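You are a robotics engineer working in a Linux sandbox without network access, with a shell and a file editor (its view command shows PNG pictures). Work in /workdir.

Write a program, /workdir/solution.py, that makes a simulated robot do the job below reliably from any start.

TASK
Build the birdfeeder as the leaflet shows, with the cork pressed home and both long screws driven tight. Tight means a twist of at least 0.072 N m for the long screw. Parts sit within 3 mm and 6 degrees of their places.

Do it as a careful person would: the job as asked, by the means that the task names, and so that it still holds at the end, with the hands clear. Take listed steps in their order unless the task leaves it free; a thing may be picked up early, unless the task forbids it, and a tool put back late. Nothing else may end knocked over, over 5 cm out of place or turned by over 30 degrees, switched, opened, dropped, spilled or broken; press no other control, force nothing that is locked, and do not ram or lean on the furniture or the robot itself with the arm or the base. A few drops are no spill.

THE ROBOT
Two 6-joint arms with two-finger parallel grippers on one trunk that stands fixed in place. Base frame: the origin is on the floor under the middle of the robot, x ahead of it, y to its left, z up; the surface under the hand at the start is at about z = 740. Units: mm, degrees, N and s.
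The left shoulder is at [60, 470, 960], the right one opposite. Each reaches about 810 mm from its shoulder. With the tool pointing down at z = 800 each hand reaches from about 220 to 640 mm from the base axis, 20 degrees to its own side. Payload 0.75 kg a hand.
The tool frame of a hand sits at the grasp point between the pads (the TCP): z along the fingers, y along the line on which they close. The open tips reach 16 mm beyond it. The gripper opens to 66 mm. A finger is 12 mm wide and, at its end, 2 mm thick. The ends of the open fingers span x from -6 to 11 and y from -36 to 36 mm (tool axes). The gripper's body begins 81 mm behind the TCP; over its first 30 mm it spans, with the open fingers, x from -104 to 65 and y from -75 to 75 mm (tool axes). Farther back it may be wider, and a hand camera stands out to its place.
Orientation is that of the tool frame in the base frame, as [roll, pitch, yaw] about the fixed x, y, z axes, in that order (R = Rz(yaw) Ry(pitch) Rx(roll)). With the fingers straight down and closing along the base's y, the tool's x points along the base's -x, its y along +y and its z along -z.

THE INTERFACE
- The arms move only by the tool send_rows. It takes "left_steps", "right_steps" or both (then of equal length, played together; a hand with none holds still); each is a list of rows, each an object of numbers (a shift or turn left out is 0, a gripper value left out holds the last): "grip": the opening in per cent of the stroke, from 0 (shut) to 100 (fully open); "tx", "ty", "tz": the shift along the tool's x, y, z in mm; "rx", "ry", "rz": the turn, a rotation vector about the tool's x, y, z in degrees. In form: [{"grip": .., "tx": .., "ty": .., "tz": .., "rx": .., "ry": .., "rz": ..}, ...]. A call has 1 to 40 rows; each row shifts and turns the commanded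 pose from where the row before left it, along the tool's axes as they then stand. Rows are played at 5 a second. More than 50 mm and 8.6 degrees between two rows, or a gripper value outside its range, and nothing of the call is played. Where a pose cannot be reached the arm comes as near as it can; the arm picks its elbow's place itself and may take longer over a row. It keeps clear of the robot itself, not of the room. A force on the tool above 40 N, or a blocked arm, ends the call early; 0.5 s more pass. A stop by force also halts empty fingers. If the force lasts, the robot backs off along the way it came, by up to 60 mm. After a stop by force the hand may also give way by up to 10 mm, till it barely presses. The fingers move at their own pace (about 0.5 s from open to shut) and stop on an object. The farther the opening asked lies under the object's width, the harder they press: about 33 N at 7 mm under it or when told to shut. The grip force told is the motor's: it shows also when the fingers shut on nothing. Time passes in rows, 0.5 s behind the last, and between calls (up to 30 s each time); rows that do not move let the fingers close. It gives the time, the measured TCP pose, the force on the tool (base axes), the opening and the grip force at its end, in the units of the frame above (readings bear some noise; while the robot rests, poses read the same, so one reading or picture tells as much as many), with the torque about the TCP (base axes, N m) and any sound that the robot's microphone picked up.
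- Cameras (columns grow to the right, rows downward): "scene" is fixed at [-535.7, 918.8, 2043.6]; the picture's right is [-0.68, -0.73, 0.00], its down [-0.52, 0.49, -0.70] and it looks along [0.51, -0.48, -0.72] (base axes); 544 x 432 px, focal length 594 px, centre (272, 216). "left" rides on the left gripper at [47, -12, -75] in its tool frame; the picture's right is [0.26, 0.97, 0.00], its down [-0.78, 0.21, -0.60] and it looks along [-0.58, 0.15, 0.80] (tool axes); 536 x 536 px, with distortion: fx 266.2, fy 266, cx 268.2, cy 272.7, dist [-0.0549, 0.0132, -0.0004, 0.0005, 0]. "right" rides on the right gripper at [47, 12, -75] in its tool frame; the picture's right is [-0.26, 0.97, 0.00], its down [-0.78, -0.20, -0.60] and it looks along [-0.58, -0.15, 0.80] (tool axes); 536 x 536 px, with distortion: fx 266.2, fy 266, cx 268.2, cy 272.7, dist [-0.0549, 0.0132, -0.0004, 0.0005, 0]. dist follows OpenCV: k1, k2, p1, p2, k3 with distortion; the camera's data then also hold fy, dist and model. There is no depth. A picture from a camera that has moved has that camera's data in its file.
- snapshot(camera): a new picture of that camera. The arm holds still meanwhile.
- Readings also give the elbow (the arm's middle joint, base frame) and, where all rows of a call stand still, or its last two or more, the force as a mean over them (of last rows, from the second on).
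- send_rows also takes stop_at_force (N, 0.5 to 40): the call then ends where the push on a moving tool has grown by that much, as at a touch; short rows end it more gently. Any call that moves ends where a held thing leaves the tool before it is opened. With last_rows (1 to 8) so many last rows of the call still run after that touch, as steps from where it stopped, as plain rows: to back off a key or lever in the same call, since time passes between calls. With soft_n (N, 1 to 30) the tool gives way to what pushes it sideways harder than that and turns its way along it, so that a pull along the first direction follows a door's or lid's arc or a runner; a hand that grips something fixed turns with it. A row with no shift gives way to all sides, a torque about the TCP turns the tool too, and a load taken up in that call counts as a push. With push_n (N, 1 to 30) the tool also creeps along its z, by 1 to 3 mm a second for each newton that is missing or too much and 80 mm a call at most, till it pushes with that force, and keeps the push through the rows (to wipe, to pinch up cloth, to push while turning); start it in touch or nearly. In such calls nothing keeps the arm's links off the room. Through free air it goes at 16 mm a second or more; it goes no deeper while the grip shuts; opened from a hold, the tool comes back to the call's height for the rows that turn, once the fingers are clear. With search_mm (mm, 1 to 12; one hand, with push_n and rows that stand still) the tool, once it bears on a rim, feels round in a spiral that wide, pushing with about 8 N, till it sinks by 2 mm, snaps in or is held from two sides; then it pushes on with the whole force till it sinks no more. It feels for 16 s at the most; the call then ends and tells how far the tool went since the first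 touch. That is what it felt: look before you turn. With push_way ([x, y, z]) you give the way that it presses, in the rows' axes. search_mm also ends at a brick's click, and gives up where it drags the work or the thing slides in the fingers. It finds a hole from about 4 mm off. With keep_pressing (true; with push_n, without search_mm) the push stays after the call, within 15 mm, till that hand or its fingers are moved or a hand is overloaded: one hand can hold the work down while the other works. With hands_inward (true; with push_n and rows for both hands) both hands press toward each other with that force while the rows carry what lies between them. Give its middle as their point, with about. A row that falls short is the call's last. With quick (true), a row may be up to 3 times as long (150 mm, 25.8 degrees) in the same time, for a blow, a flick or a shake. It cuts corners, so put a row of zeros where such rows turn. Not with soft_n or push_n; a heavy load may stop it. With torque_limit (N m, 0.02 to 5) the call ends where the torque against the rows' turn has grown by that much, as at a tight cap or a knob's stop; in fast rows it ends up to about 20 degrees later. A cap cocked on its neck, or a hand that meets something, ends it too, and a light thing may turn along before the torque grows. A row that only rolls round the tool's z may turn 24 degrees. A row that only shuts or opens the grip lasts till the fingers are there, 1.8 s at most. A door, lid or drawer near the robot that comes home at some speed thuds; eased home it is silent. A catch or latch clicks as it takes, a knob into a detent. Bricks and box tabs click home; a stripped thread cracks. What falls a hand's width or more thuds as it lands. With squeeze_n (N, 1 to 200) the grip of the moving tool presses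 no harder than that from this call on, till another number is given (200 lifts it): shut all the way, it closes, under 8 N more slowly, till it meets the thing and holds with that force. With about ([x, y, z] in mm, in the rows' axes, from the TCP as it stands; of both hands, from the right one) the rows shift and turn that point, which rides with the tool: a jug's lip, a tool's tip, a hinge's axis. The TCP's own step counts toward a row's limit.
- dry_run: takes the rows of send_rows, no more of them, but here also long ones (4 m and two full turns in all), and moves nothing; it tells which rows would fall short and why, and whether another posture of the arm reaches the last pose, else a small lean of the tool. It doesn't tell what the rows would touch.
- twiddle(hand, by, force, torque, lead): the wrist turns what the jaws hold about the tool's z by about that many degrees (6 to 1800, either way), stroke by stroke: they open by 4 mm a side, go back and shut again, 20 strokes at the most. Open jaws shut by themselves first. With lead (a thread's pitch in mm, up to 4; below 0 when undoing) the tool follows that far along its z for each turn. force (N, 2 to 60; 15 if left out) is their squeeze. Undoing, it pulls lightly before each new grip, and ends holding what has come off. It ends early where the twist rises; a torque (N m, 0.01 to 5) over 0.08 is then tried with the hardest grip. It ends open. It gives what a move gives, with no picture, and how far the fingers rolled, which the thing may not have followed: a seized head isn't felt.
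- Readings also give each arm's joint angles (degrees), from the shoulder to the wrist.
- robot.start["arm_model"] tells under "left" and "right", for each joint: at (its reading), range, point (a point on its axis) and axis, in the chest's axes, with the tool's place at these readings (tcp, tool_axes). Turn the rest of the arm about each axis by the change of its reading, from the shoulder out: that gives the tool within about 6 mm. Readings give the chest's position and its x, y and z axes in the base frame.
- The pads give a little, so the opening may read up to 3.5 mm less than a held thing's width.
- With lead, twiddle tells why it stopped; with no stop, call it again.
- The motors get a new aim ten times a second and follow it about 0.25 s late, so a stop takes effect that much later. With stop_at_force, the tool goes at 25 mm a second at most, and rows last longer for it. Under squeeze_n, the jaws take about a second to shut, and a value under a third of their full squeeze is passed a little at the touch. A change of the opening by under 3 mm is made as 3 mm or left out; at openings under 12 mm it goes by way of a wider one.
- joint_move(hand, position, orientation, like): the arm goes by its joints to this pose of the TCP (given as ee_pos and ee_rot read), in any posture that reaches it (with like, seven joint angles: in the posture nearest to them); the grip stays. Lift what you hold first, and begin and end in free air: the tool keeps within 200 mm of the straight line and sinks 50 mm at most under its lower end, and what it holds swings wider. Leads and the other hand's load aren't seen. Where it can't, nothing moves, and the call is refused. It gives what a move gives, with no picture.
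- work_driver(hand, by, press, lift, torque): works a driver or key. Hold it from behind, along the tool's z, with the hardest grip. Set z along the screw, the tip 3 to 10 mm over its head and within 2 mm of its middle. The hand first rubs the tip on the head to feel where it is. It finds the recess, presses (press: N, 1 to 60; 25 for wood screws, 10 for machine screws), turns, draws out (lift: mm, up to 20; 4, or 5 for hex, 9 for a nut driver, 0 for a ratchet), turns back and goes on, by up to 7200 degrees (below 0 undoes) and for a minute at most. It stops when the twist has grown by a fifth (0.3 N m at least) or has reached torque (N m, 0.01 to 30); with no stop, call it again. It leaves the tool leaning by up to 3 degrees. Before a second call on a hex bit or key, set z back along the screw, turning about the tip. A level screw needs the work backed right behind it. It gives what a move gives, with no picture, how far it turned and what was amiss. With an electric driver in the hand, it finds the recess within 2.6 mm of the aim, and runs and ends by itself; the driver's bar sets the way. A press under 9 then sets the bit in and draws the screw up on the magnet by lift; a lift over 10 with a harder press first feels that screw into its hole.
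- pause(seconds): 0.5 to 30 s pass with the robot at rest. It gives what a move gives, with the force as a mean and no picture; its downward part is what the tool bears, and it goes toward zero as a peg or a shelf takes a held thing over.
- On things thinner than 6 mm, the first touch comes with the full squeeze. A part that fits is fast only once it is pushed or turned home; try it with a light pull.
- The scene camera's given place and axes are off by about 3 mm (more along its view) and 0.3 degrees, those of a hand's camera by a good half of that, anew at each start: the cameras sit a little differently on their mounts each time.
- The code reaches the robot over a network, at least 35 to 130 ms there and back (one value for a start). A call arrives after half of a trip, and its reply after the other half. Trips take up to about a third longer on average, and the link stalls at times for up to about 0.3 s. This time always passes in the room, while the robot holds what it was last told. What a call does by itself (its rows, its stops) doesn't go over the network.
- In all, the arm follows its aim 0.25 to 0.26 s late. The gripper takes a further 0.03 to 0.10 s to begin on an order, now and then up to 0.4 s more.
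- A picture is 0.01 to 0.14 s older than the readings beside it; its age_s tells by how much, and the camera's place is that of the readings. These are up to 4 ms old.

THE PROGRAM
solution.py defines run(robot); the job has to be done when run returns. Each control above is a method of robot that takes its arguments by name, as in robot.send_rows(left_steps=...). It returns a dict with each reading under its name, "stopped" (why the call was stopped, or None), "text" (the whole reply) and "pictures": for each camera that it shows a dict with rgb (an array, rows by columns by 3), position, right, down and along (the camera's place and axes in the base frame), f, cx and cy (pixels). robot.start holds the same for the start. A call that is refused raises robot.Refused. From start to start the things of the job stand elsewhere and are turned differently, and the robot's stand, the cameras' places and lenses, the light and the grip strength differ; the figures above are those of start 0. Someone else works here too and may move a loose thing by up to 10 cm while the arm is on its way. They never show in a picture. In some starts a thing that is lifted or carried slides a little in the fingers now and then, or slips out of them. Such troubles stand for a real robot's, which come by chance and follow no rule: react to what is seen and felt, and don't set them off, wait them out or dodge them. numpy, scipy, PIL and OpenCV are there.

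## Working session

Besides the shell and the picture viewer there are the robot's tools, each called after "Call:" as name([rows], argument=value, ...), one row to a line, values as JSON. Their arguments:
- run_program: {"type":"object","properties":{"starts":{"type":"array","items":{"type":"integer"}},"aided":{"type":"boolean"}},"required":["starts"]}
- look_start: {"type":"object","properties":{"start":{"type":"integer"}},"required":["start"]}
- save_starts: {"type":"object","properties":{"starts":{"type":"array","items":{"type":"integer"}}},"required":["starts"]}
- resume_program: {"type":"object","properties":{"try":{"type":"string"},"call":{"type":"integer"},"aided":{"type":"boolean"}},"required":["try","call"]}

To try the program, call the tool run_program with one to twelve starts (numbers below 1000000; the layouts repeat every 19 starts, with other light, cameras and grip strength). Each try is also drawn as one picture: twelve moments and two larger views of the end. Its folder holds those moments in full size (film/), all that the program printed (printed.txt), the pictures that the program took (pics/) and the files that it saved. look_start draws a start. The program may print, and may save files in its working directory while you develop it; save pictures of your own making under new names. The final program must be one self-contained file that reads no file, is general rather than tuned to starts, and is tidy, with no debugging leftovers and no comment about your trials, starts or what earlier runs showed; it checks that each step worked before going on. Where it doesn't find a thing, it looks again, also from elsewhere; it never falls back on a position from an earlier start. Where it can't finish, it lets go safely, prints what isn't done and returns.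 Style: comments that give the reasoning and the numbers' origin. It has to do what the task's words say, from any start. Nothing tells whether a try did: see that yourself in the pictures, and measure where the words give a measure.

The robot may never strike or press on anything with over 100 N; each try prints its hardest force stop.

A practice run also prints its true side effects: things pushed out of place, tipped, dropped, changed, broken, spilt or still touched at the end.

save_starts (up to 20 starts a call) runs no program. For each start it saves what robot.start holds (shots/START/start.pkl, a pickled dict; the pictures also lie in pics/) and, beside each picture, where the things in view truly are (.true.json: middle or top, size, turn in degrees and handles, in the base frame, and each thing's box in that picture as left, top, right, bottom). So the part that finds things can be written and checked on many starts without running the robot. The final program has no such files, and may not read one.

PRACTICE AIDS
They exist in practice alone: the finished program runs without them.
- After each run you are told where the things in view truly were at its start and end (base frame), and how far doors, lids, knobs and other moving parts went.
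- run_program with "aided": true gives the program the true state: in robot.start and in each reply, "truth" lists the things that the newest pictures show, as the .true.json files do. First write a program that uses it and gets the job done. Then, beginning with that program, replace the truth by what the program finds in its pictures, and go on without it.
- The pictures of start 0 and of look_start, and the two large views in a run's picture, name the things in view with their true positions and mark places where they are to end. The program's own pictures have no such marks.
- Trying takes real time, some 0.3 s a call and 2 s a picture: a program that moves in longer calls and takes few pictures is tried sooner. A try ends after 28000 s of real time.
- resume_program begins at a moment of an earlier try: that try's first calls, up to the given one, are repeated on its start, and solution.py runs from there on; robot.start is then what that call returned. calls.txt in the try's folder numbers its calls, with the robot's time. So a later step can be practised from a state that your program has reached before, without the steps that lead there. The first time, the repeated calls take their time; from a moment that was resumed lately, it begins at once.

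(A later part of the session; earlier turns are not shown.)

```bash
cd /workdir && wc -l src/* && grep -v '  see' runs/017_start20/notes.txt | head -150
```

```text
   103 src/a_geom.py
   145 src/b_shape.py
   141 src/c_parts.py
   254 src/d_arm.py
   228 src/e_view.py
   147 src/f_hand.py
    84 src/g_space.py
   137 src/h_bench.py
   127 src/i_find.py
   194 src/j_survey.py
   197 src/k_plan.py
   315 src/l_moves.py
   321 src/m_job.py
  2393 total
203  528 ===== the pane
203  528 plan pane left cost 0.14 grasp [0. 0. 0.] goal [304.4 34.7 778.4] 90.33 0
208  548   settle [-1.46 0.63 -0.09]
209  551   settle [-0.58 0.15 -0.44]
210  552 grip pane 1.90 [-0.24 0.54 0.34 0.2 -0.01 -0.01]
213  562 watch own 8.17 with [2.56 2.76 3.14]
217  572   off [ 0.1 1.6 95.9 0.2 -0.3 -0.1] sd [0.26 0.16 0.18 0.1 0.2 0.12]
220  578   off [-1.5 6.9 82.1 0.3 4. -0.1] sd [0.22 0.14 0.15 0.08 0.15 0.1 ]
220  578   settle [-3.61 1.51 2.11]
221  581   settle [-1.1  0.25 1.04]
224  589   off [ 2.4 1.9 56.5 0.2 -0.3 0.1] sd [0.19 0.12 0.13 0.07 0.12 0.09]
225  593   go 37.66 [-0.04 -0.42 0.11 -0.07 -0.03 -0.42]
226  596   go 18.83 [ 0.31 -0.2  0.36 -0.01 -0.07 -0.06]
227  598   go 0.00 [ 1.36 -0.24 1.37 0.04 -0.29 -0.13]
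233  605 seated? pane [0.08 1.08 0.75] [ 0.16 0.82 0.68 0.04 0.02 -0.21]
233  605 ===== the pane
233  605 plan pane left cost 0.34 grasp [ -0.  -0. -180.] goal [376.3 35.3 778.4] -89.66 0
238  621   settle [-1.35 -1.83 0.49]
239  624   settle [-3.1  1.  -1.44]
240  627   settle [ 1.34 -1.04 1.86]
241  629   settle [ 1.03 -1.03 1.46]
242  629 grip pane 1.90 [-1.04 1.01 -1.46 -0.07 0.04 0.07]
246  649 watch own 2.94 with [1.09 1.1 1.29]
249  653   off [-2.4 -3.7 93.3 -0.4 0.7 -0.2] sd [0.19 0.15 0.18 0.1 0.19 0.11]
252  658   off [ 3.5 0.2 82.7 0. -4.1 -0.5] sd [0.15 0.13 0.15 0.08 0.14 0.1 ]
252  658   settle [-2.73 -0.49 2.65]
253  661   settle [-1.13 0.09 0.64]
256  669   off [-2.7 -1.1 58.7 -0.3 0.1 -0.1] sd [0.13 0.11 0.12 0.07 0.11 0.09]
257  672   go 39.11 [-2.39 -0.19 -0.8 -0.14 0.3 -0.09]
258  675   go 19.55 [-1.59 -0.3 -1.52 -0.21 0.23 0.09]
259  678   go 0.00 [-1.3  0.13 1.44 0.04 0.05 -0.16]
265  684 seated? pane [ 3.25 2.92 12.13] [-2.96 -2.76 -4.87 -1.09 5.84 0.15]
265  684 ===== the pane
265  684 plan pane left cost 0.48 grasp [ -0.  -0. -180.] goal [376.3 35.3 778.4] -89.68 0
269  691   settle [-2.7  0.33 2.59]
270  694   settle [-0.78 0.3 -1.61]
271  697   settle [-1.52 1.59 -0. ]
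272  698 grip pane 1.90 [-1.7  0.12 0.08 -0.14 -0.24 0.09]
275  704 watch own 3.12 with [0.88 1.05 1.29]
277  704   off [-1.7 -1.6 92.9 -0.4 0.4 -0.4] sd [0.19 0.14 0.17 0.09 0.19 0.12]
280  709   off [ 4.3 1.7 81.7 -0.1 -4.1 -0.5] sd [0.15 0.12 0.14 0.08 0.14 0.1 ]
280  709   settle [-1.15 -1.28 1.65]
281  712   settle [-0.01 0.63 -0.57]
284  720   off [-2.2 -1.4 58.4 -0.1 0.2 -0.2] sd [0.12 0.1 0.12 0.07 0.11 0.09]
285  724   go 38.94 [ 1.03 1.44 0.29 0.11 -0.05 -0.14]
286  727   go 19.47 [ 0.32 0.5  0.57 -0.06 -0.03 -0.06]
287  730   go 0.00 [-0.03 1.25 1.99 0.29 -0.1 -0.2 ]
293  736 seated? pane [ 4.46 0.67 13.21] [-4.05 -0.58 -4.96 0.48 6.65 -0.06]
293  736 ===== the pane
293  736 plan pane left cost 0.46 grasp [ -0.  -0. -180.] goal [376.2 35.3 778.4] -89.62 0
297  743   settle [-3.01 1.05 0.89]
298  746   settle [-2.07 -0.08 -0.41]
299  749   settle [-1.33 1.55 0.39]
300  750 grip pane 1.90 [-0.71 0.16 -0.03 0.13 0.15 0.18]
303  756 watch own 2.86 with [0.85 1.02 1.24]
305  756   off [-0.2 -0.3 95.4 0.2 -0.2 -0.5] sd [0.18 0.13 0.17 0.09 0.18 0.11]
308  760   off [ 3.8 1.3 80.7 -0.1 -4. -0.5] sd [0.14 0.11 0.14 0.08 0.14 0.09]
308  760   settle [-1.57 -0.76 0.74]
309  763   settle [-1.92 0.28 -2.83]
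313  774   off [-1.4 -0.6 57.8 -0.1 0.  0. ] sd [0.12 0.1 0.11 0.07 0.11 0.08]
314  777   go 38.55 [ 0.12 0.68 -0.38 -0.03 -0.08 -0.28]
315  780   go 19.27 [-2.38 -0.43 -2.56 -0.  0.16 0.02]
316  783   go 0.00 [-1.27 0.73 1.61 0.04 0.16 -0.27]
322  789 seated? pane [ 3.58 2.65 12.08] [-3.28 -2.34 -4.77 -1.27 5.87 -0.14]
322  789 ===== the pane
322  789 plan pane left cost 0.49 grasp [ -0.  -0. -180.] goal [376.1 35.3 778.4] -89.62 0
326  797   settle [-1.69 0.18 2.54]
327  800   settle [-0.81 2.  -3.53]
328  802   settle [ 0.3 -0.41 1.21]
329  803 grip pane 1.90 [ 0.53 -0.72 -1.37 0.1  0.19 0.27]
332  809 watch own 2.70 with [0.85 1.02 1.22]
334  809   off [-0.1 -3.5 94. -0.  0.3 -0.5] sd [0.17 0.13 0.16 0.09 0.18 0.1 ]
337  814   off [ 4.  0.7 84.  0.1 -4.3 -0.5] sd [0.13 0.11 0.14 0.08 0.14 0.09]
337  814   settle [-2.39 -0.77 4.02]
338  818   settle [ 0.67 -0.61 0.99]
341  826   off [-1.2 -1.9 56.9 -0.1 -0. -0.1] sd [0.12 0.1 0.11 0.07 0.11 0.08]
342  830   go 37.93 [-1.13 -1.15 -0.51 -0.12 0.05 -0.03]
343  832   go 18.96 [ 0.49 -0.68 0.79 0.23 -0.42 -0.04]
344  835   go 0.00 [ 1.31 0.51 12.83 0.47 -0.91 -0.15]
344  835 TROUBLE the pane the pane sticks
345  837 ===== the pane
345  837 plan pane left cost 0.16 grasp [ -0.  -0. -180.] goal [375.9 35.3 778.4] -89.63 0
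346  840 watch own 2.92 with [0.85 1.02 1.24]
348  840   off [-0.8 -1.8 94.7 -0.1 -0.1 -0.2] sd [0.12 0.12 0.13 0.07 0.1 0.07]
351  844   off [ 5.1 0.2 81.8 0.3 -4.3 -0.5] sd [0.1 0.11 0.13 0.06 0.09 0.07]
351  844   settle [-3.03 -1.79 1.74]
352  848   settle [-1.45 -0.27 1. ]
355  856   off [-3.6 -2.7 58.2 -0.3 0.2 0. ] sd [0.1 0.09 0.11 0.06 0.08 0.07]
356  860   go 38.82 [-1.69 -1.3  0.27 -0.14 0.11 -0.19]
357  862   go 19.41 [ 0.65 -0.82 -0.43 -0.09 -0.37 -0.1 ]
358  865   go 0.00 [ 1.59 0.71 11.59 0.45 -0.74 -0.2 ]
358  865 TROUBLE the pane the pane sticks
359  867 ===== the pane
359  867 plan pane left cost 0.16 grasp [ -0.  -0. -180.] goal [376.  35.4 778.4] -89.59 0
360  869 watch own 2.93 with [0.81 0.94 1.27]
362  869   off [-0.5 -2.5 95.8 -0.3 -0.2 -0.2] sd [0.11 0.11 0.13 0.06 0.08 0.06]
365  874   off [ 2.3 0.1 81. -0.1 -4.2 -0.3] sd [0.1 0.1 0.12 0.06 0.07 0.06]
365  874   settle [-2.81 0.92 0.94]
366  878   settle [-0.75 1.12 -0.6 ]
369  886   off [-1.3 -1.4 58.2 -0.1 0.1 -0.1] sd [0.09 0.09 0.11 0.05 0.07 0.06]
370  890   go 38.83 [-1.35 -1.92 1.48 -0.23 0.09 -0.04]
371  892   go 19.41 [-0.17 -0.3  1.7  0.22 -0.27 -0.04]
372  895   go 0.00 [ 1.73 0.81 11.7  0.36 -0.75 -0.04]
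372  895 TROUBLE the pane the pane sticks
373  898 ===== the pane
373  898 plan pane left cost 0.16 grasp [ -0.  -0. -180.] goal [376.  35.5 778.4] -89.56 0
374  900 watch own 2.95 with [0.83 0.97 1.3 ]
376  900   off [-0.6 -1.8 99.2 0. -0.4 -0.2] sd [0.1 0.11 0.13 0.05 0.07 0.06]
379  905   off [ 2.6 -1.2 80.9 -0.2 -3.9 -0.5] sd [0.09 0.1 0.12 0.05 0.07 0.05]
379  905   settle [-3.99 0.26 0.88]
380  908   settle [-0.7  1.63 0.79]
384  918   off [-1.4 -0.7 56.2 -0.1 0.1 -0.1] sd [0.09 0.09 0.11 0.05 0.06 0.06]
385  922   go 37.44 [-2.57 -1.88 0.03 -0.32 0.29 0.04]
386  925   go 18.72 [ 1.75 -2.34 0.2 -0.07 -0.19 -0.38]
387  927   go 0.00 [ 1.56 1.02 10.79 0.26 -0.66 -0.07]
387  927 TROUBLE the pane the pane sticks
388  930 ===== the pane
388  930 plan pane left cost 0.16 grasp [ -0.  -0. -180.] goal [376.  35.5 778.4] -89.55 0
389  932 watch own 2.94 with [0.82 0.95 1.28]
391  932   off [-2. -3. 99.3 -0.2 -0.3 -0. ] sd [0.09 0.1 0.12 0.05 0.06 0.05]
394  937   off [ 3.6 0.6 80.3 0.1 -4.2 -0.3] sd [0.08 0.09 0.11 0.05 0.06 0.05]
394  937   settle [-2.44 -0.46 0.25]
395  940   settle [-2.35 0.04 -1.13]
399  950   off [-1.8 -1.2 58.5 -0.4 -0. -0. ] sd [0.08 0.08 0.1 0.05 0.06 0.05]
400  954   go 39.02 [ 1.24 -0.03 1.55 -0.  -0.3 -0.23]
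401  957   go 19.51 [ 0.28 -1.27 0.34 -0.17 -0.18 -0.15]
402  960   go 0.00 [-1.22 -0.18 2.39 0.27 -0.24 -0.17]
408  966 seated? pane [ 4.37 1.93 11.96] [-4.05 -1.53 -4.66 0.12 5.88 -0.27]
```

```bash
cd /workdir && cat src/a_geom.py src/b_shape.py src/c_parts.py
```

```text
import functools
import itertools
import math

import cv2
import numpy as np
from scipy.spatial import ConvexHull
from scipy.spatial.transform import Rotation

# ----------------------------------------------------------------------------
# Poses: 4 x 4 matrices in mm. A twist is (shift in mm, rotation vector in rad).
# ----------------------------------------------------------------------------
DEG = math.pi / 180
EX, EY, EZ = np.eye(3)


def turn(axis, degrees):
    return cv2.Rodrigues(np.asarray(axis, float) * degrees * DEG)[0]


def pose(at=(0, 0, 0), axes=None):
    result = np.eye(4)
    result[:3, 3] = at
    if axes is not None:
        result[:3, :3] = axes
    return result


def flat(x, y, z, yaw=0.0):
    """An upright pose."""
    return pose((x, y, z), turn(EZ, yaw))


def inv(T):
    return pose(-T[:3, :3].T @ T[:3, 3], T[:3, :3].T)


def apply(T, points):
    return np.asarray(points, float) @ T[:3, :3].T + T[:3, 3]


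def shifted(T, by):
    return pose(T[:3, 3] + by, T[:3, :3])


def from_twist(twist):
    twist = np.asarray(twist, float)
    return pose(twist[:3], cv2.Rodrigues(twist[3:].copy())[0])


def to_twist(T):
    R = T[:3, :3]
    axis = np.array([R[2, 1] - R[1, 2], R[0, 2] - R[2, 0], R[1, 0] - R[0, 1]]) / 2
    sin, cos = np.linalg.norm(axis), (np.trace(R) - 1) / 2
    if cos < -0.9:
        return np.r_[T[:3, 3], Rotation.from_matrix(R).as_rotvec()]
    return np.concatenate([T[:3, 3], axis * math.atan2(sin, cos) / max(sin, 1e-12)])


def skew(v):
    return np.array([[0, -v[2], v[1]], [v[2], 0, -v[0]], [-v[1], v[0], 0]])


def adjoint(T):
    """Carries a twist in T's own frame over to the frame that T is given in."""
    A = np.zeros((6, 6))
    A[:3, :3] = A[3:, 3:] = T[:3, :3]
    A[:3, 3:] = skew(T[:3, 3]) @ T[:3, :3]
    return A


def unit(v):
    v = np.asarray(v, float)
    return v / np.maximum(np.linalg.norm(v, axis=-1, keepdims=True), 1e-9)


def wrap(degrees, period=360.0):
    return (degrees + period / 2) % period - period / 2


def heading(v):
    return math.degrees(math.atan2(v[1], v[0]))


def yaw_of(T):
    return heading(T[:3, 0])


def angle_between(a, b):
    return math.degrees(math.acos(np.clip(unit(a) @ unit(b), -1, 1)))


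def spread(mm, degrees):
    """Six standard deviations of a twist."""
    return np.r_[np.broadcast_to(mm, 3), np.broadcast_to(degrees, 3) * DEG]




def scatter_about(frame, deviations):
    """The covariance of a twist that has these deviations at the frame's origin and along its axes."""
    A = adjoint(frame)
    return A @ np.diag(np.square(deviations)) @ A.T
# ----------------------------------------------------------------------------
# Shapes: convex prisms, whose creases a picture shows as edges.
# ----------------------------------------------------------------------------
class Prism:
    """A convex outline drawn out along an axis; the outline's coordinates are the two next axes."""

    def __init__(self, outline, axis, low, high, sharp=True):
        outline = np.asarray(outline, float)
        n = len(outline)
        self.sharp = sharp
        self.corners = np.roll(np.vstack([np.c_[np.full(n, end), outline] for end in (low, high)]), axis, 1)
        side = np.roll(outline, -1, 0) - outline
        out = unit(np.c_[side[:, 1], -side[:, 0]])
        out *= np.sign(out[0] @ (outline[0] - outline.mean(0)))
        up = math.copysign(1, high - low)
        self.normals = np.roll(np.vstack([np.c_[np.zeros(n), out], [-up, 0, 0], [up, 0, 0]]), axis, 1)
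        self.offsets = (self.normals @ self.corners.T).max(1)
        # Each crease: its two corners and its two faces.
        self.creases = [c for i in range(n) for c in (
            (i, (i + 1) % n, i, n), (n + i, n + (i + 1) % n, i, n + 1), (i, n + i, i, (i - 1) % n))]


class Hull:
    """The convex hull of some points; it hides and obstructs, but is never looked for."""
    sharp = False

    def __init__(self, points):
        self.corners = np.array(points, float)
        hull = ConvexHull(self.corners)
        planes = np.unique(hull.equations.round(4), axis=0)
        self.normals, self.offsets = planes[:, :3], -planes[:, 3]
        self.creases = {tuple(sorted(pair)) for face in hull.simplices for pair in itertools.combinations(face, 2)}


def box(x0, x1, y0, y1, z0, z1, sharp=True):
    return Prism([(x0, y0), (x1, y0), (x1, y1), (x0, y1)], 2, z0, z1, sharp)


def drum(radius, axis, low, high, centre=(0, 0)):
    """A cylinder; its edges are given as rings and rods."""
    a = np.arange(12) * math.pi / 6
    return Prism(0.98 * radius * np.c_[np.cos(a), np.sin(a)] + centre, axis, low, high, sharp=False)


class Shape:
    """rings: (centre, normal of the face, radius, is a hole).
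    rods: (end, end, radius, radius) and, for a rounded edge, the way that it faces.
    lines: (end, end, normal, normal) for edges that no prism has."""

    def __init__(self, prisms, rings=(), rods=(), lines=(), step=3.0, skip=None):
        self.prisms, self.rings, self.rods, self.step = prisms, rings, rods, step
        self.corners = np.vstack([p.corners for p in prisms])
        self.middle = (self.corners.min(0) + self.corners.max(0)) / 2
        self.half = np.ptp(self.corners, axis=0) / 2
        self.radius = np.linalg.norm(self.corners - self.middle, axis=1).max()
        wire = np.vstack([np.linspace(a, b, 2 + int(np.linalg.norm(b - a) / max(step, 5)))
                          for p in prisms for a, b in (p.corners[list(c[:2])] for c in p.creases)])
        self.wire = wire[np.unique(np.rint(wire / 2), axis=0, return_index=True)[1]]
        most = max(len(p.offsets) for p in prisms)
        self.normals = np.array([np.resize(p.normals, (most, 3)) for p in prisms])
        self.offsets = np.array([np.resize(p.offsets, most) for p in prisms])
        self.lines = [(p.corners[a], p.corners[b], p.normals[f], p.normals[g])
                      for p in prisms if p.sharp for a, b, f, g in p.creases]
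        own = len(self.lines)
        self.lines += [tuple(np.array(line, float)) for line in lines]
        rows = []
        for k, (a, b, n1, n2) in enumerate(self.lines):
            length = np.linalg.norm(b - a)
            count = max(1, round((length - 2) / step))
            for t in (1 + (np.arange(count) + 0.5) / count * (length - 2)) / length:
                rows.append(np.r_[a + t * (b - a), (b - a) / length, n1, n2, k, t])
        for k, (centre, normal, radius, hole) in enumerate(rings, len(self.lines)):
            u = unit(np.cross(normal, EX if abs(normal[0]) < 0.9 else EY))
            v = np.cross(normal, u)
            for t in np.linspace(0, 2 * math.pi, max(12, int(2 * math.pi * radius / step)), endpoint=False):
                out = u * math.cos(t) + v * math.sin(t)
                rows.append(np.r_[centre + radius * out, np.cross(normal, out), normal, normal if hole else out, k, t])
        rows = np.array(rows).reshape(-1, 14)
        point, n1, n2 = rows[:, :3], rows[:, 6:9], rows[:, 9:12]
        # Where prisms abut there is no crease: the space just outside a face is then filled.
        buried = np.zeros(len(rows), bool)
        for a, b in ((n1, n2), (n2, n1)):
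            buried |= self.distance(point + 0.3 * a - 0.3 * unit(b - a * (a * b).sum(1, keepdims=True))) < 0
        buried &= rows[:, 12] < own
        if skip:
            buried |= skip(*point.T)
        self.samples = rows[~buried]

    def distance(self, points):
        """How far the points lie outside the shape at least; below zero inside."""
        beyond = self.normals.reshape(-1, 3) @ points.T - self.offsets.reshape(-1, 1)
        return beyond.reshape(self.offsets.shape + (-1,)).max(1).min(0)

    def near(self, points, reach):
        return points[(np.abs(points - self.middle) < self.half + reach).all(1)]

    def hides(self, eye, points, margin=-0.15):
        """Which points the shape, grown by the margin, hides from the eye; all in the shape's frame."""
        sight = points - eye
        closest = np.clip(sight @ (self.middle - eye) / (sight * sight).sum(1), 0, 1)
        hidden = np.linalg.norm(eye + closest[:, None] * sight - self.middle, axis=1) < self.radius + 1
        if hidden.any():
            room = (self.offsets + margin - self.normals @ eye).astype(np.float32)[..., None]
            rate = self.normals.astype(np.float32) @ sight[hidden].T.astype(np.float32)
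            with np.errstate(divide='ignore', invalid='ignore'):
                t = room / rate
            enter = np.where(rate < 0, t, 0).max(1)
            leave = np.where(rate >= 0, t, 1).min(1)
            hidden[hidden] = (np.maximum(enter, 0) < np.minimum(leave, 1)).any(0)
        return hidden

    def edges(self, eye):
        """Edge samples facing the eye, as rows of point, tangent, two normals, line number, parameter."""
        rows = self.samples
        sight = unit(eye - rows[:, :3])
        facing = np.maximum((sight * rows[:, 6:9]).sum(1), (sight * rows[:, 9:12]).sum(1))
        found = [rows[facing > 0.05]]
        for k, (a, b, ra, rb, *faces) in enumerate(self.rods):
            a, b = np.array(a, float), np.array(b, float)
            count = max(2, round(np.linalg.norm(b - a) / self.step))
            t = ((np.arange(count) + 0.5) / count)[:, None]
            axis, radius = unit(b - a), ra + t * (rb - ra)
            toward = eye - a - ((eye - a) @ axis) * axis
            # The outline is where the surface's normal stands square to the line of sight.
            cos = (ra + (rb - ra) * ((eye - a) @ axis) / np.linalg.norm(b - a)) / (np.linalg.norm(toward) + 1e-6)
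            if abs(cos) < 0.9:
                for side in (-1, 1):
                    out = cos * unit(toward) + side * math.sqrt(1 - cos ** 2) * np.cross(axis, unit(toward))
                    if faces and out @ unit(faces[0]) < math.sqrt(0.5):
                        continue
                    fixed = np.r_[unit(b - a + (rb - ra) * out), out, out, -1 - 2 * k - (side > 0)]
                    found.append(np.c_[a + t * (b - a) + radius * out, np.tile(fixed, (count, 1)), t])
        return np.vstack(found)


def gap(a, Ta, b, Tb, enough=25.0):
    """The room between two shapes, up to enough. Two convex bodies meet with an edge in the other."""
    between = inv(Ta) @ Tb
    if np.linalg.norm(apply(between, b.middle) - a.middle) > a.radius + b.radius + enough:
        return enough
    for shape, other, T in ((a, b, between), (b, a, inv(between))):
        points = shape.near(apply(T, other.wire), max(enough, 0))
        if len(points):
            enough = min(enough, shape.distance(points).min())
    return enough


# ----------------------------------------------------------------------------
# The kit. Sizes are in mm, measured in close pictures of the parts. A thing's frame lies in the
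# middle of its underside as it stands, with x along the feeder's ridge (a perch's: on its axis).
# ----------------------------------------------------------------------------
TABLE = 740.0
SIGNS = (-1, 1)
FLOOR = 16.0                     # the tray's floor
GABLE_X = 75.0                   # gables and screws stand this far from the middle
RIDGE = FLOOR + 100 + 18.2       # floor, gable and ridge board
FOOT = 2.2                       # the hanger's foot
SCREW_LENGTH, SCREW_HEAD = 132.0, 4.0


def on_table(x, y, z):
    """Edges on the table are lost in their own shadow."""
    return z < 0.5


def base_shape():
    prisms = [box(-110, 110, -75, 75, 0, FLOOR)]
    for s in SIGNS:
        prisms += [box(-110, 110, s * 67, s * 75, FLOOR, 28), box(s * 102, s * 110, -67, 67, FLOOR, 28),
                   box(s * 59.5, s * 65.5, -56.5, 56.5, FLOOR, 25), box(s * 84.5, s * 90.5, -56.5, 56.5, FLOOR, 25),
                   box(-59.5, 59.5, s * 20.8, s * 25.2, FLOOR, 21)]
        for t in SIGNS:
            prisms += [box(s * 65.5, s * 84.5, t * 50.5, t * 56.5, FLOOR, 25), box(s * 86, s * 110, t * 75, t * 107.3, 0, 10),
                       box(s * 86, s * 110, t * 80.7, t * 87.5, 10, 20), box(s * 86, s * 110, t * 100.5, t * 107.3, 10, 20),
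                       box(s * 103, s * 110, t * 87.5, t * 100.5, 10, 20)]
    return Shape(prisms, [((s * GABLE_X, 0, FLOOR), EZ, 2.7, True) for s in SIGNS], skip=on_table)


def gable_shape():
    """The grooves, 4.4 wide and 6 deep, are in the +x face."""
    def outline(*ys):
        return [(ys[-1], 0), (ys[0], 0)] + [(y, min(100, 100 - 0.462 * (abs(y) - 22))) for y in ys]

    prisms = [Prism(outline(-50, -22, 22, 50), 0, -9, 3), Prism(outline(-34, -22, 22, 34), 0, 3, 9)]
    for s in SIGNS:
        prisms += [Prism(outline(s * 38.4, s * 50), 0, 3, 9), box(3, 9, s * 34, s * 38.4, 0, 22.5)]
    return Shape(prisms, [((0, 0, 100), EZ, 3.35, True)], step=2.5)


def roof_shape():
    prisms = [box(-110, 110, -22, 22, 24.2, 42)]
    prisms += [Prism([(s * 22, 24.2), (s * 73.9, 0), (s * 74, 6.7), (s * 22, 31.1)], 0, -110, 110) for s in SIGNS]
    return Shape(prisms, [((x, 0, 42), EZ, r, True) for x, r in ((-GABLE_X, 3.7), (0, 13.5), (GABLE_X, 3.7))])


def hanger_shape():
    prisms, rings = [box(-60.4, 60.4, -11.9, 11.9, 35.6, 37.6), drum(12.5, 1, -2.4, 2.4, (49.7, 0))], []
    for s in SIGNS:
        prisms += [box(s * 60.4, s * 62.4, -11.9, 11.9, 0, 37.6), box(s * 62.4, s * 88, -11.9, 11.9, 0, FOOT)]
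        rings += [((s * GABLE_X, 0, FOOT), EZ, 3.5, True), ((0, s * 2.4, 49.7), s * EY, 12.5, False),
                  ((0, s * 2.4, 49.7), s * EY, 7.9, True)]
    return Shape(prisms, rings, step=2)


def driver_shape():
    """From the bit's tip up: shaft, nose with the way bar, rounded body with a black pad on each x face."""
    c, r = 14.8, 6.2
    prisms = [Prism([(20.7, c), (c, 20.7), (-c, 20.7), (-20.7, c), (-20.7, -c), (-c, -20.7), (c, -20.7), (20.7, -c)],
                    2, 101, 207.5, False),
              drum(14, 2, 78, 101), drum(3, 2, 0, 78), box(-4.5, 4.5, -24, 24, 79, 90, False)]
    rods, lines = [((0, 0, 84), (0, 0, 100), 14.1, 14.1), ((0, 0, 8), (0, 0, 72), 3.1, 3.1)], []
    for s, t in itertools.product(SIGNS, SIGNS):
        z = 154.2 + t * (53.8 - r)
        rods += [((s * c, t * c, 100.4 + r), (s * c, t * c, 208 - r), r, r, (s, t, 0)),
                 ((s * c, -c, z), (s * c, c, z), r, r, (s, 0, t)), ((-c, s * c, z), (c, s * c, z), r, r, (0, s, t))]
        lines += [((s * 21, t * 13.6, 114.2), (s * 21, t * 13.6, 178.5), s * EX, s * EX),
                  ((s * 21, -13.6, 146.3 + t * 32.2), (s * 21, 13.6, 146.3 + t * 32.2), s * EX, s * EX)]
    return Shape(prisms, (), rods, lines, step=2.5)


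def pane_rack_shape():
    rails = [box(-84.8, 84.8, s * 30 + t * 2.4, s * 30 + t * 10, 7.6, 27.8) for s in SIGNS for t in SIGNS]
    return Shape([box(-84.8, 84.8, -49.7, 49.7, 0, 7.6)] + rails, skip=on_table)


def perch_rack_shape():
    prisms = [box(-62.3, 62.3, -5.8, 5.8, 0, 4.8)]
    for s in SIGNS:
        prisms += [box(s * 62.3, s * 78, -45, 45, 0, 9.7)]
        prisms += [box(s * 62.3, s * 78, c + t * 7.2, c + t * 11.6, 9.7, 15.7) for c in (-28.2, 28.2) for t in SIGNS]
    return Shape(prisms, skip=on_table)


class Kind:
    """colour: its class in View.colours. least: the support below which a fit is taken for chance, some 0.7
    of what a right one has. mass: kg, from its volume. symmetry: the turn about z that leaves it the same.
    lift: how far it must rise to come clear of a rack. entry: how deep it goes into its seat.
    rests: the poses in which it is found on the table."""

    def __init__(self, name, shape, colour, least, mass=0.0, symmetry=180, lift=25, entry=0, rests=(np.eye(4),)):
        self.name, self.shape, self.colour, self.least, self.mass = name, shape, colour, least, mass
        self.symmetry, self.lift, self.entry, self.rests = symmetry, lift, entry, rests


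BASE = Kind('base', base_shape(), 'wood', 0.45, 0.35)
WEDGE = Kind('wedge', Shape([Prism([(-20, 0), (20, 0), (20, 12.7), (0, 31.8), (-20, 12.7)], 0, -59, 59)], step=2),
             'wood', 0.2, 0.05, entry=9)
PERCH = Kind('perch', Shape([drum(6, 0, -102, 102)], [((s * 102, 0, 0), s * EX, 6, False) for s in SIGNS],
                            [((-102, 0, 0), (102, 0, 0), 6, 6)], step=2),
             'pale', 0.28, 0.015, entry=10, rests=(pose((0, 0, 6)), pose((0, 0, 15.7))))
GABLE = Kind('gable', gable_shape(), 'wood', 0.3, 0.09, symmetry=360, entry=9)
PANE = Kind('pane', Shape([box(-71.4, 71.4, -1.5, 1.5, 0, 68)], step=2.5,
                          skip=lambda x, y, z: (np.abs(x) > 68) & (np.abs(z - 34) > 31)),
            'grey', 0.22, 0.035, lift=32, entry=72)
ROOF = Kind('roof', roof_shape(), 'green', 0.4, 0.2, entry=6)
CORK = Kind('cork', Shape([drum(17, 2, 12, 23.3), drum(11.3, 2, 0, 12)],
                          [((0, 0, 23.2), EZ, 16.9, False), ((0, 0, 12.3), -EZ, 16.9, False)],
                          [((0, 0, 13), (0, 0, 22), 17, 17)], step=1.5), 'pale', 0.28, 0.005, symmetry=15, entry=12)
HANGER = Kind('hanger', hanger_shape(), 'grey', 0.25, 0.1)
SCREW = Kind('screw', Shape([drum(2, 2, 0, 128), drum(4.5, 2, 128, 132)],
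                            [((0, 0, 131.8), EZ, 4.4, False), ((0, 0, 128), -EZ, 4.4, False)],
                            [((0, 0, 2), (0, 0, 127), 2, 2), ((0, 0, 128), (0, 0, 132), 4.5, 4.5)], step=2),
             'grey', 0.18, 0.013, symmetry=15, lift=68, entry=RIDGE + FOOT - FLOOR)
DRIVER = Kind('driver', driver_shape(), 'red', 0.18, 0.3, lift=66, entry=52)
PANE_RACK = Kind('pane rack', pane_rack_shape(), 'pale', 0.33)
PERCH_RACK = Kind('perch rack', perch_rack_shape(), 'pale', 0.3)
SCREW_BLOCK = Kind('screw block', Shape([box(-46, 46, -20.3, 20.3, 0, 62)], skip=on_table), 'pale', 0.3)
DRIVER_BLOCK = Kind('driver block', Shape([box(-96, 96, -32, 32, 0, 70)],
                                          [((s * 41.5, 0, 70), EZ, 4, True) for s in SIGNS], skip=on_table), 'pale', 0.3)
HAND_DRIVER = Kind('hand driver', Shape([drum(18, 2, 90, 197), drum(3, 2, 70, 90)]), 'pale', 1.0)
LEAFLET = Kind('leaflet', Shape([Prism([(-96, 0), (96, 0), (57, 265)], 0, -210, 210, False)], step=6,
                                lines=[((s * 211, -93, 5), (s * 211, 55, 261), (0, -0.87, 0.5), s * EX) for s in SIGNS]
                                + [((-211, -93.5, 4.5), (211, -93.5, 4.5), (0, -0.87, 0.5), (0, -0.87, 0.5))]),
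               'grey', 0.3, symmetry=360)

# Where the leaflet puts each part, in the base's frame.
SEATS = {
    WEDGE: [flat(0, 0, FLOOR)],
    PERCH: [flat(0, s * 94, 16) for s in SIGNS],
    GABLE: [flat(-GABLE_X, 0, FLOOR), flat(GABLE_X, 0, FLOOR, 180)],
    PANE: [flat(0, 36.2, FLOOR + 22.5), flat(0, -36.2, FLOOR + 22.5, 180)],
    ROOF: [flat(0, 0, RIDGE - 42)],
    CORK: [flat(0, 0, RIDGE - 12)],
    HANGER: [flat(0, 0, RIDGE)],
    SCREW: [flat(s * GABLE_X, 0, FLOOR) for s in SIGNS],
}
```

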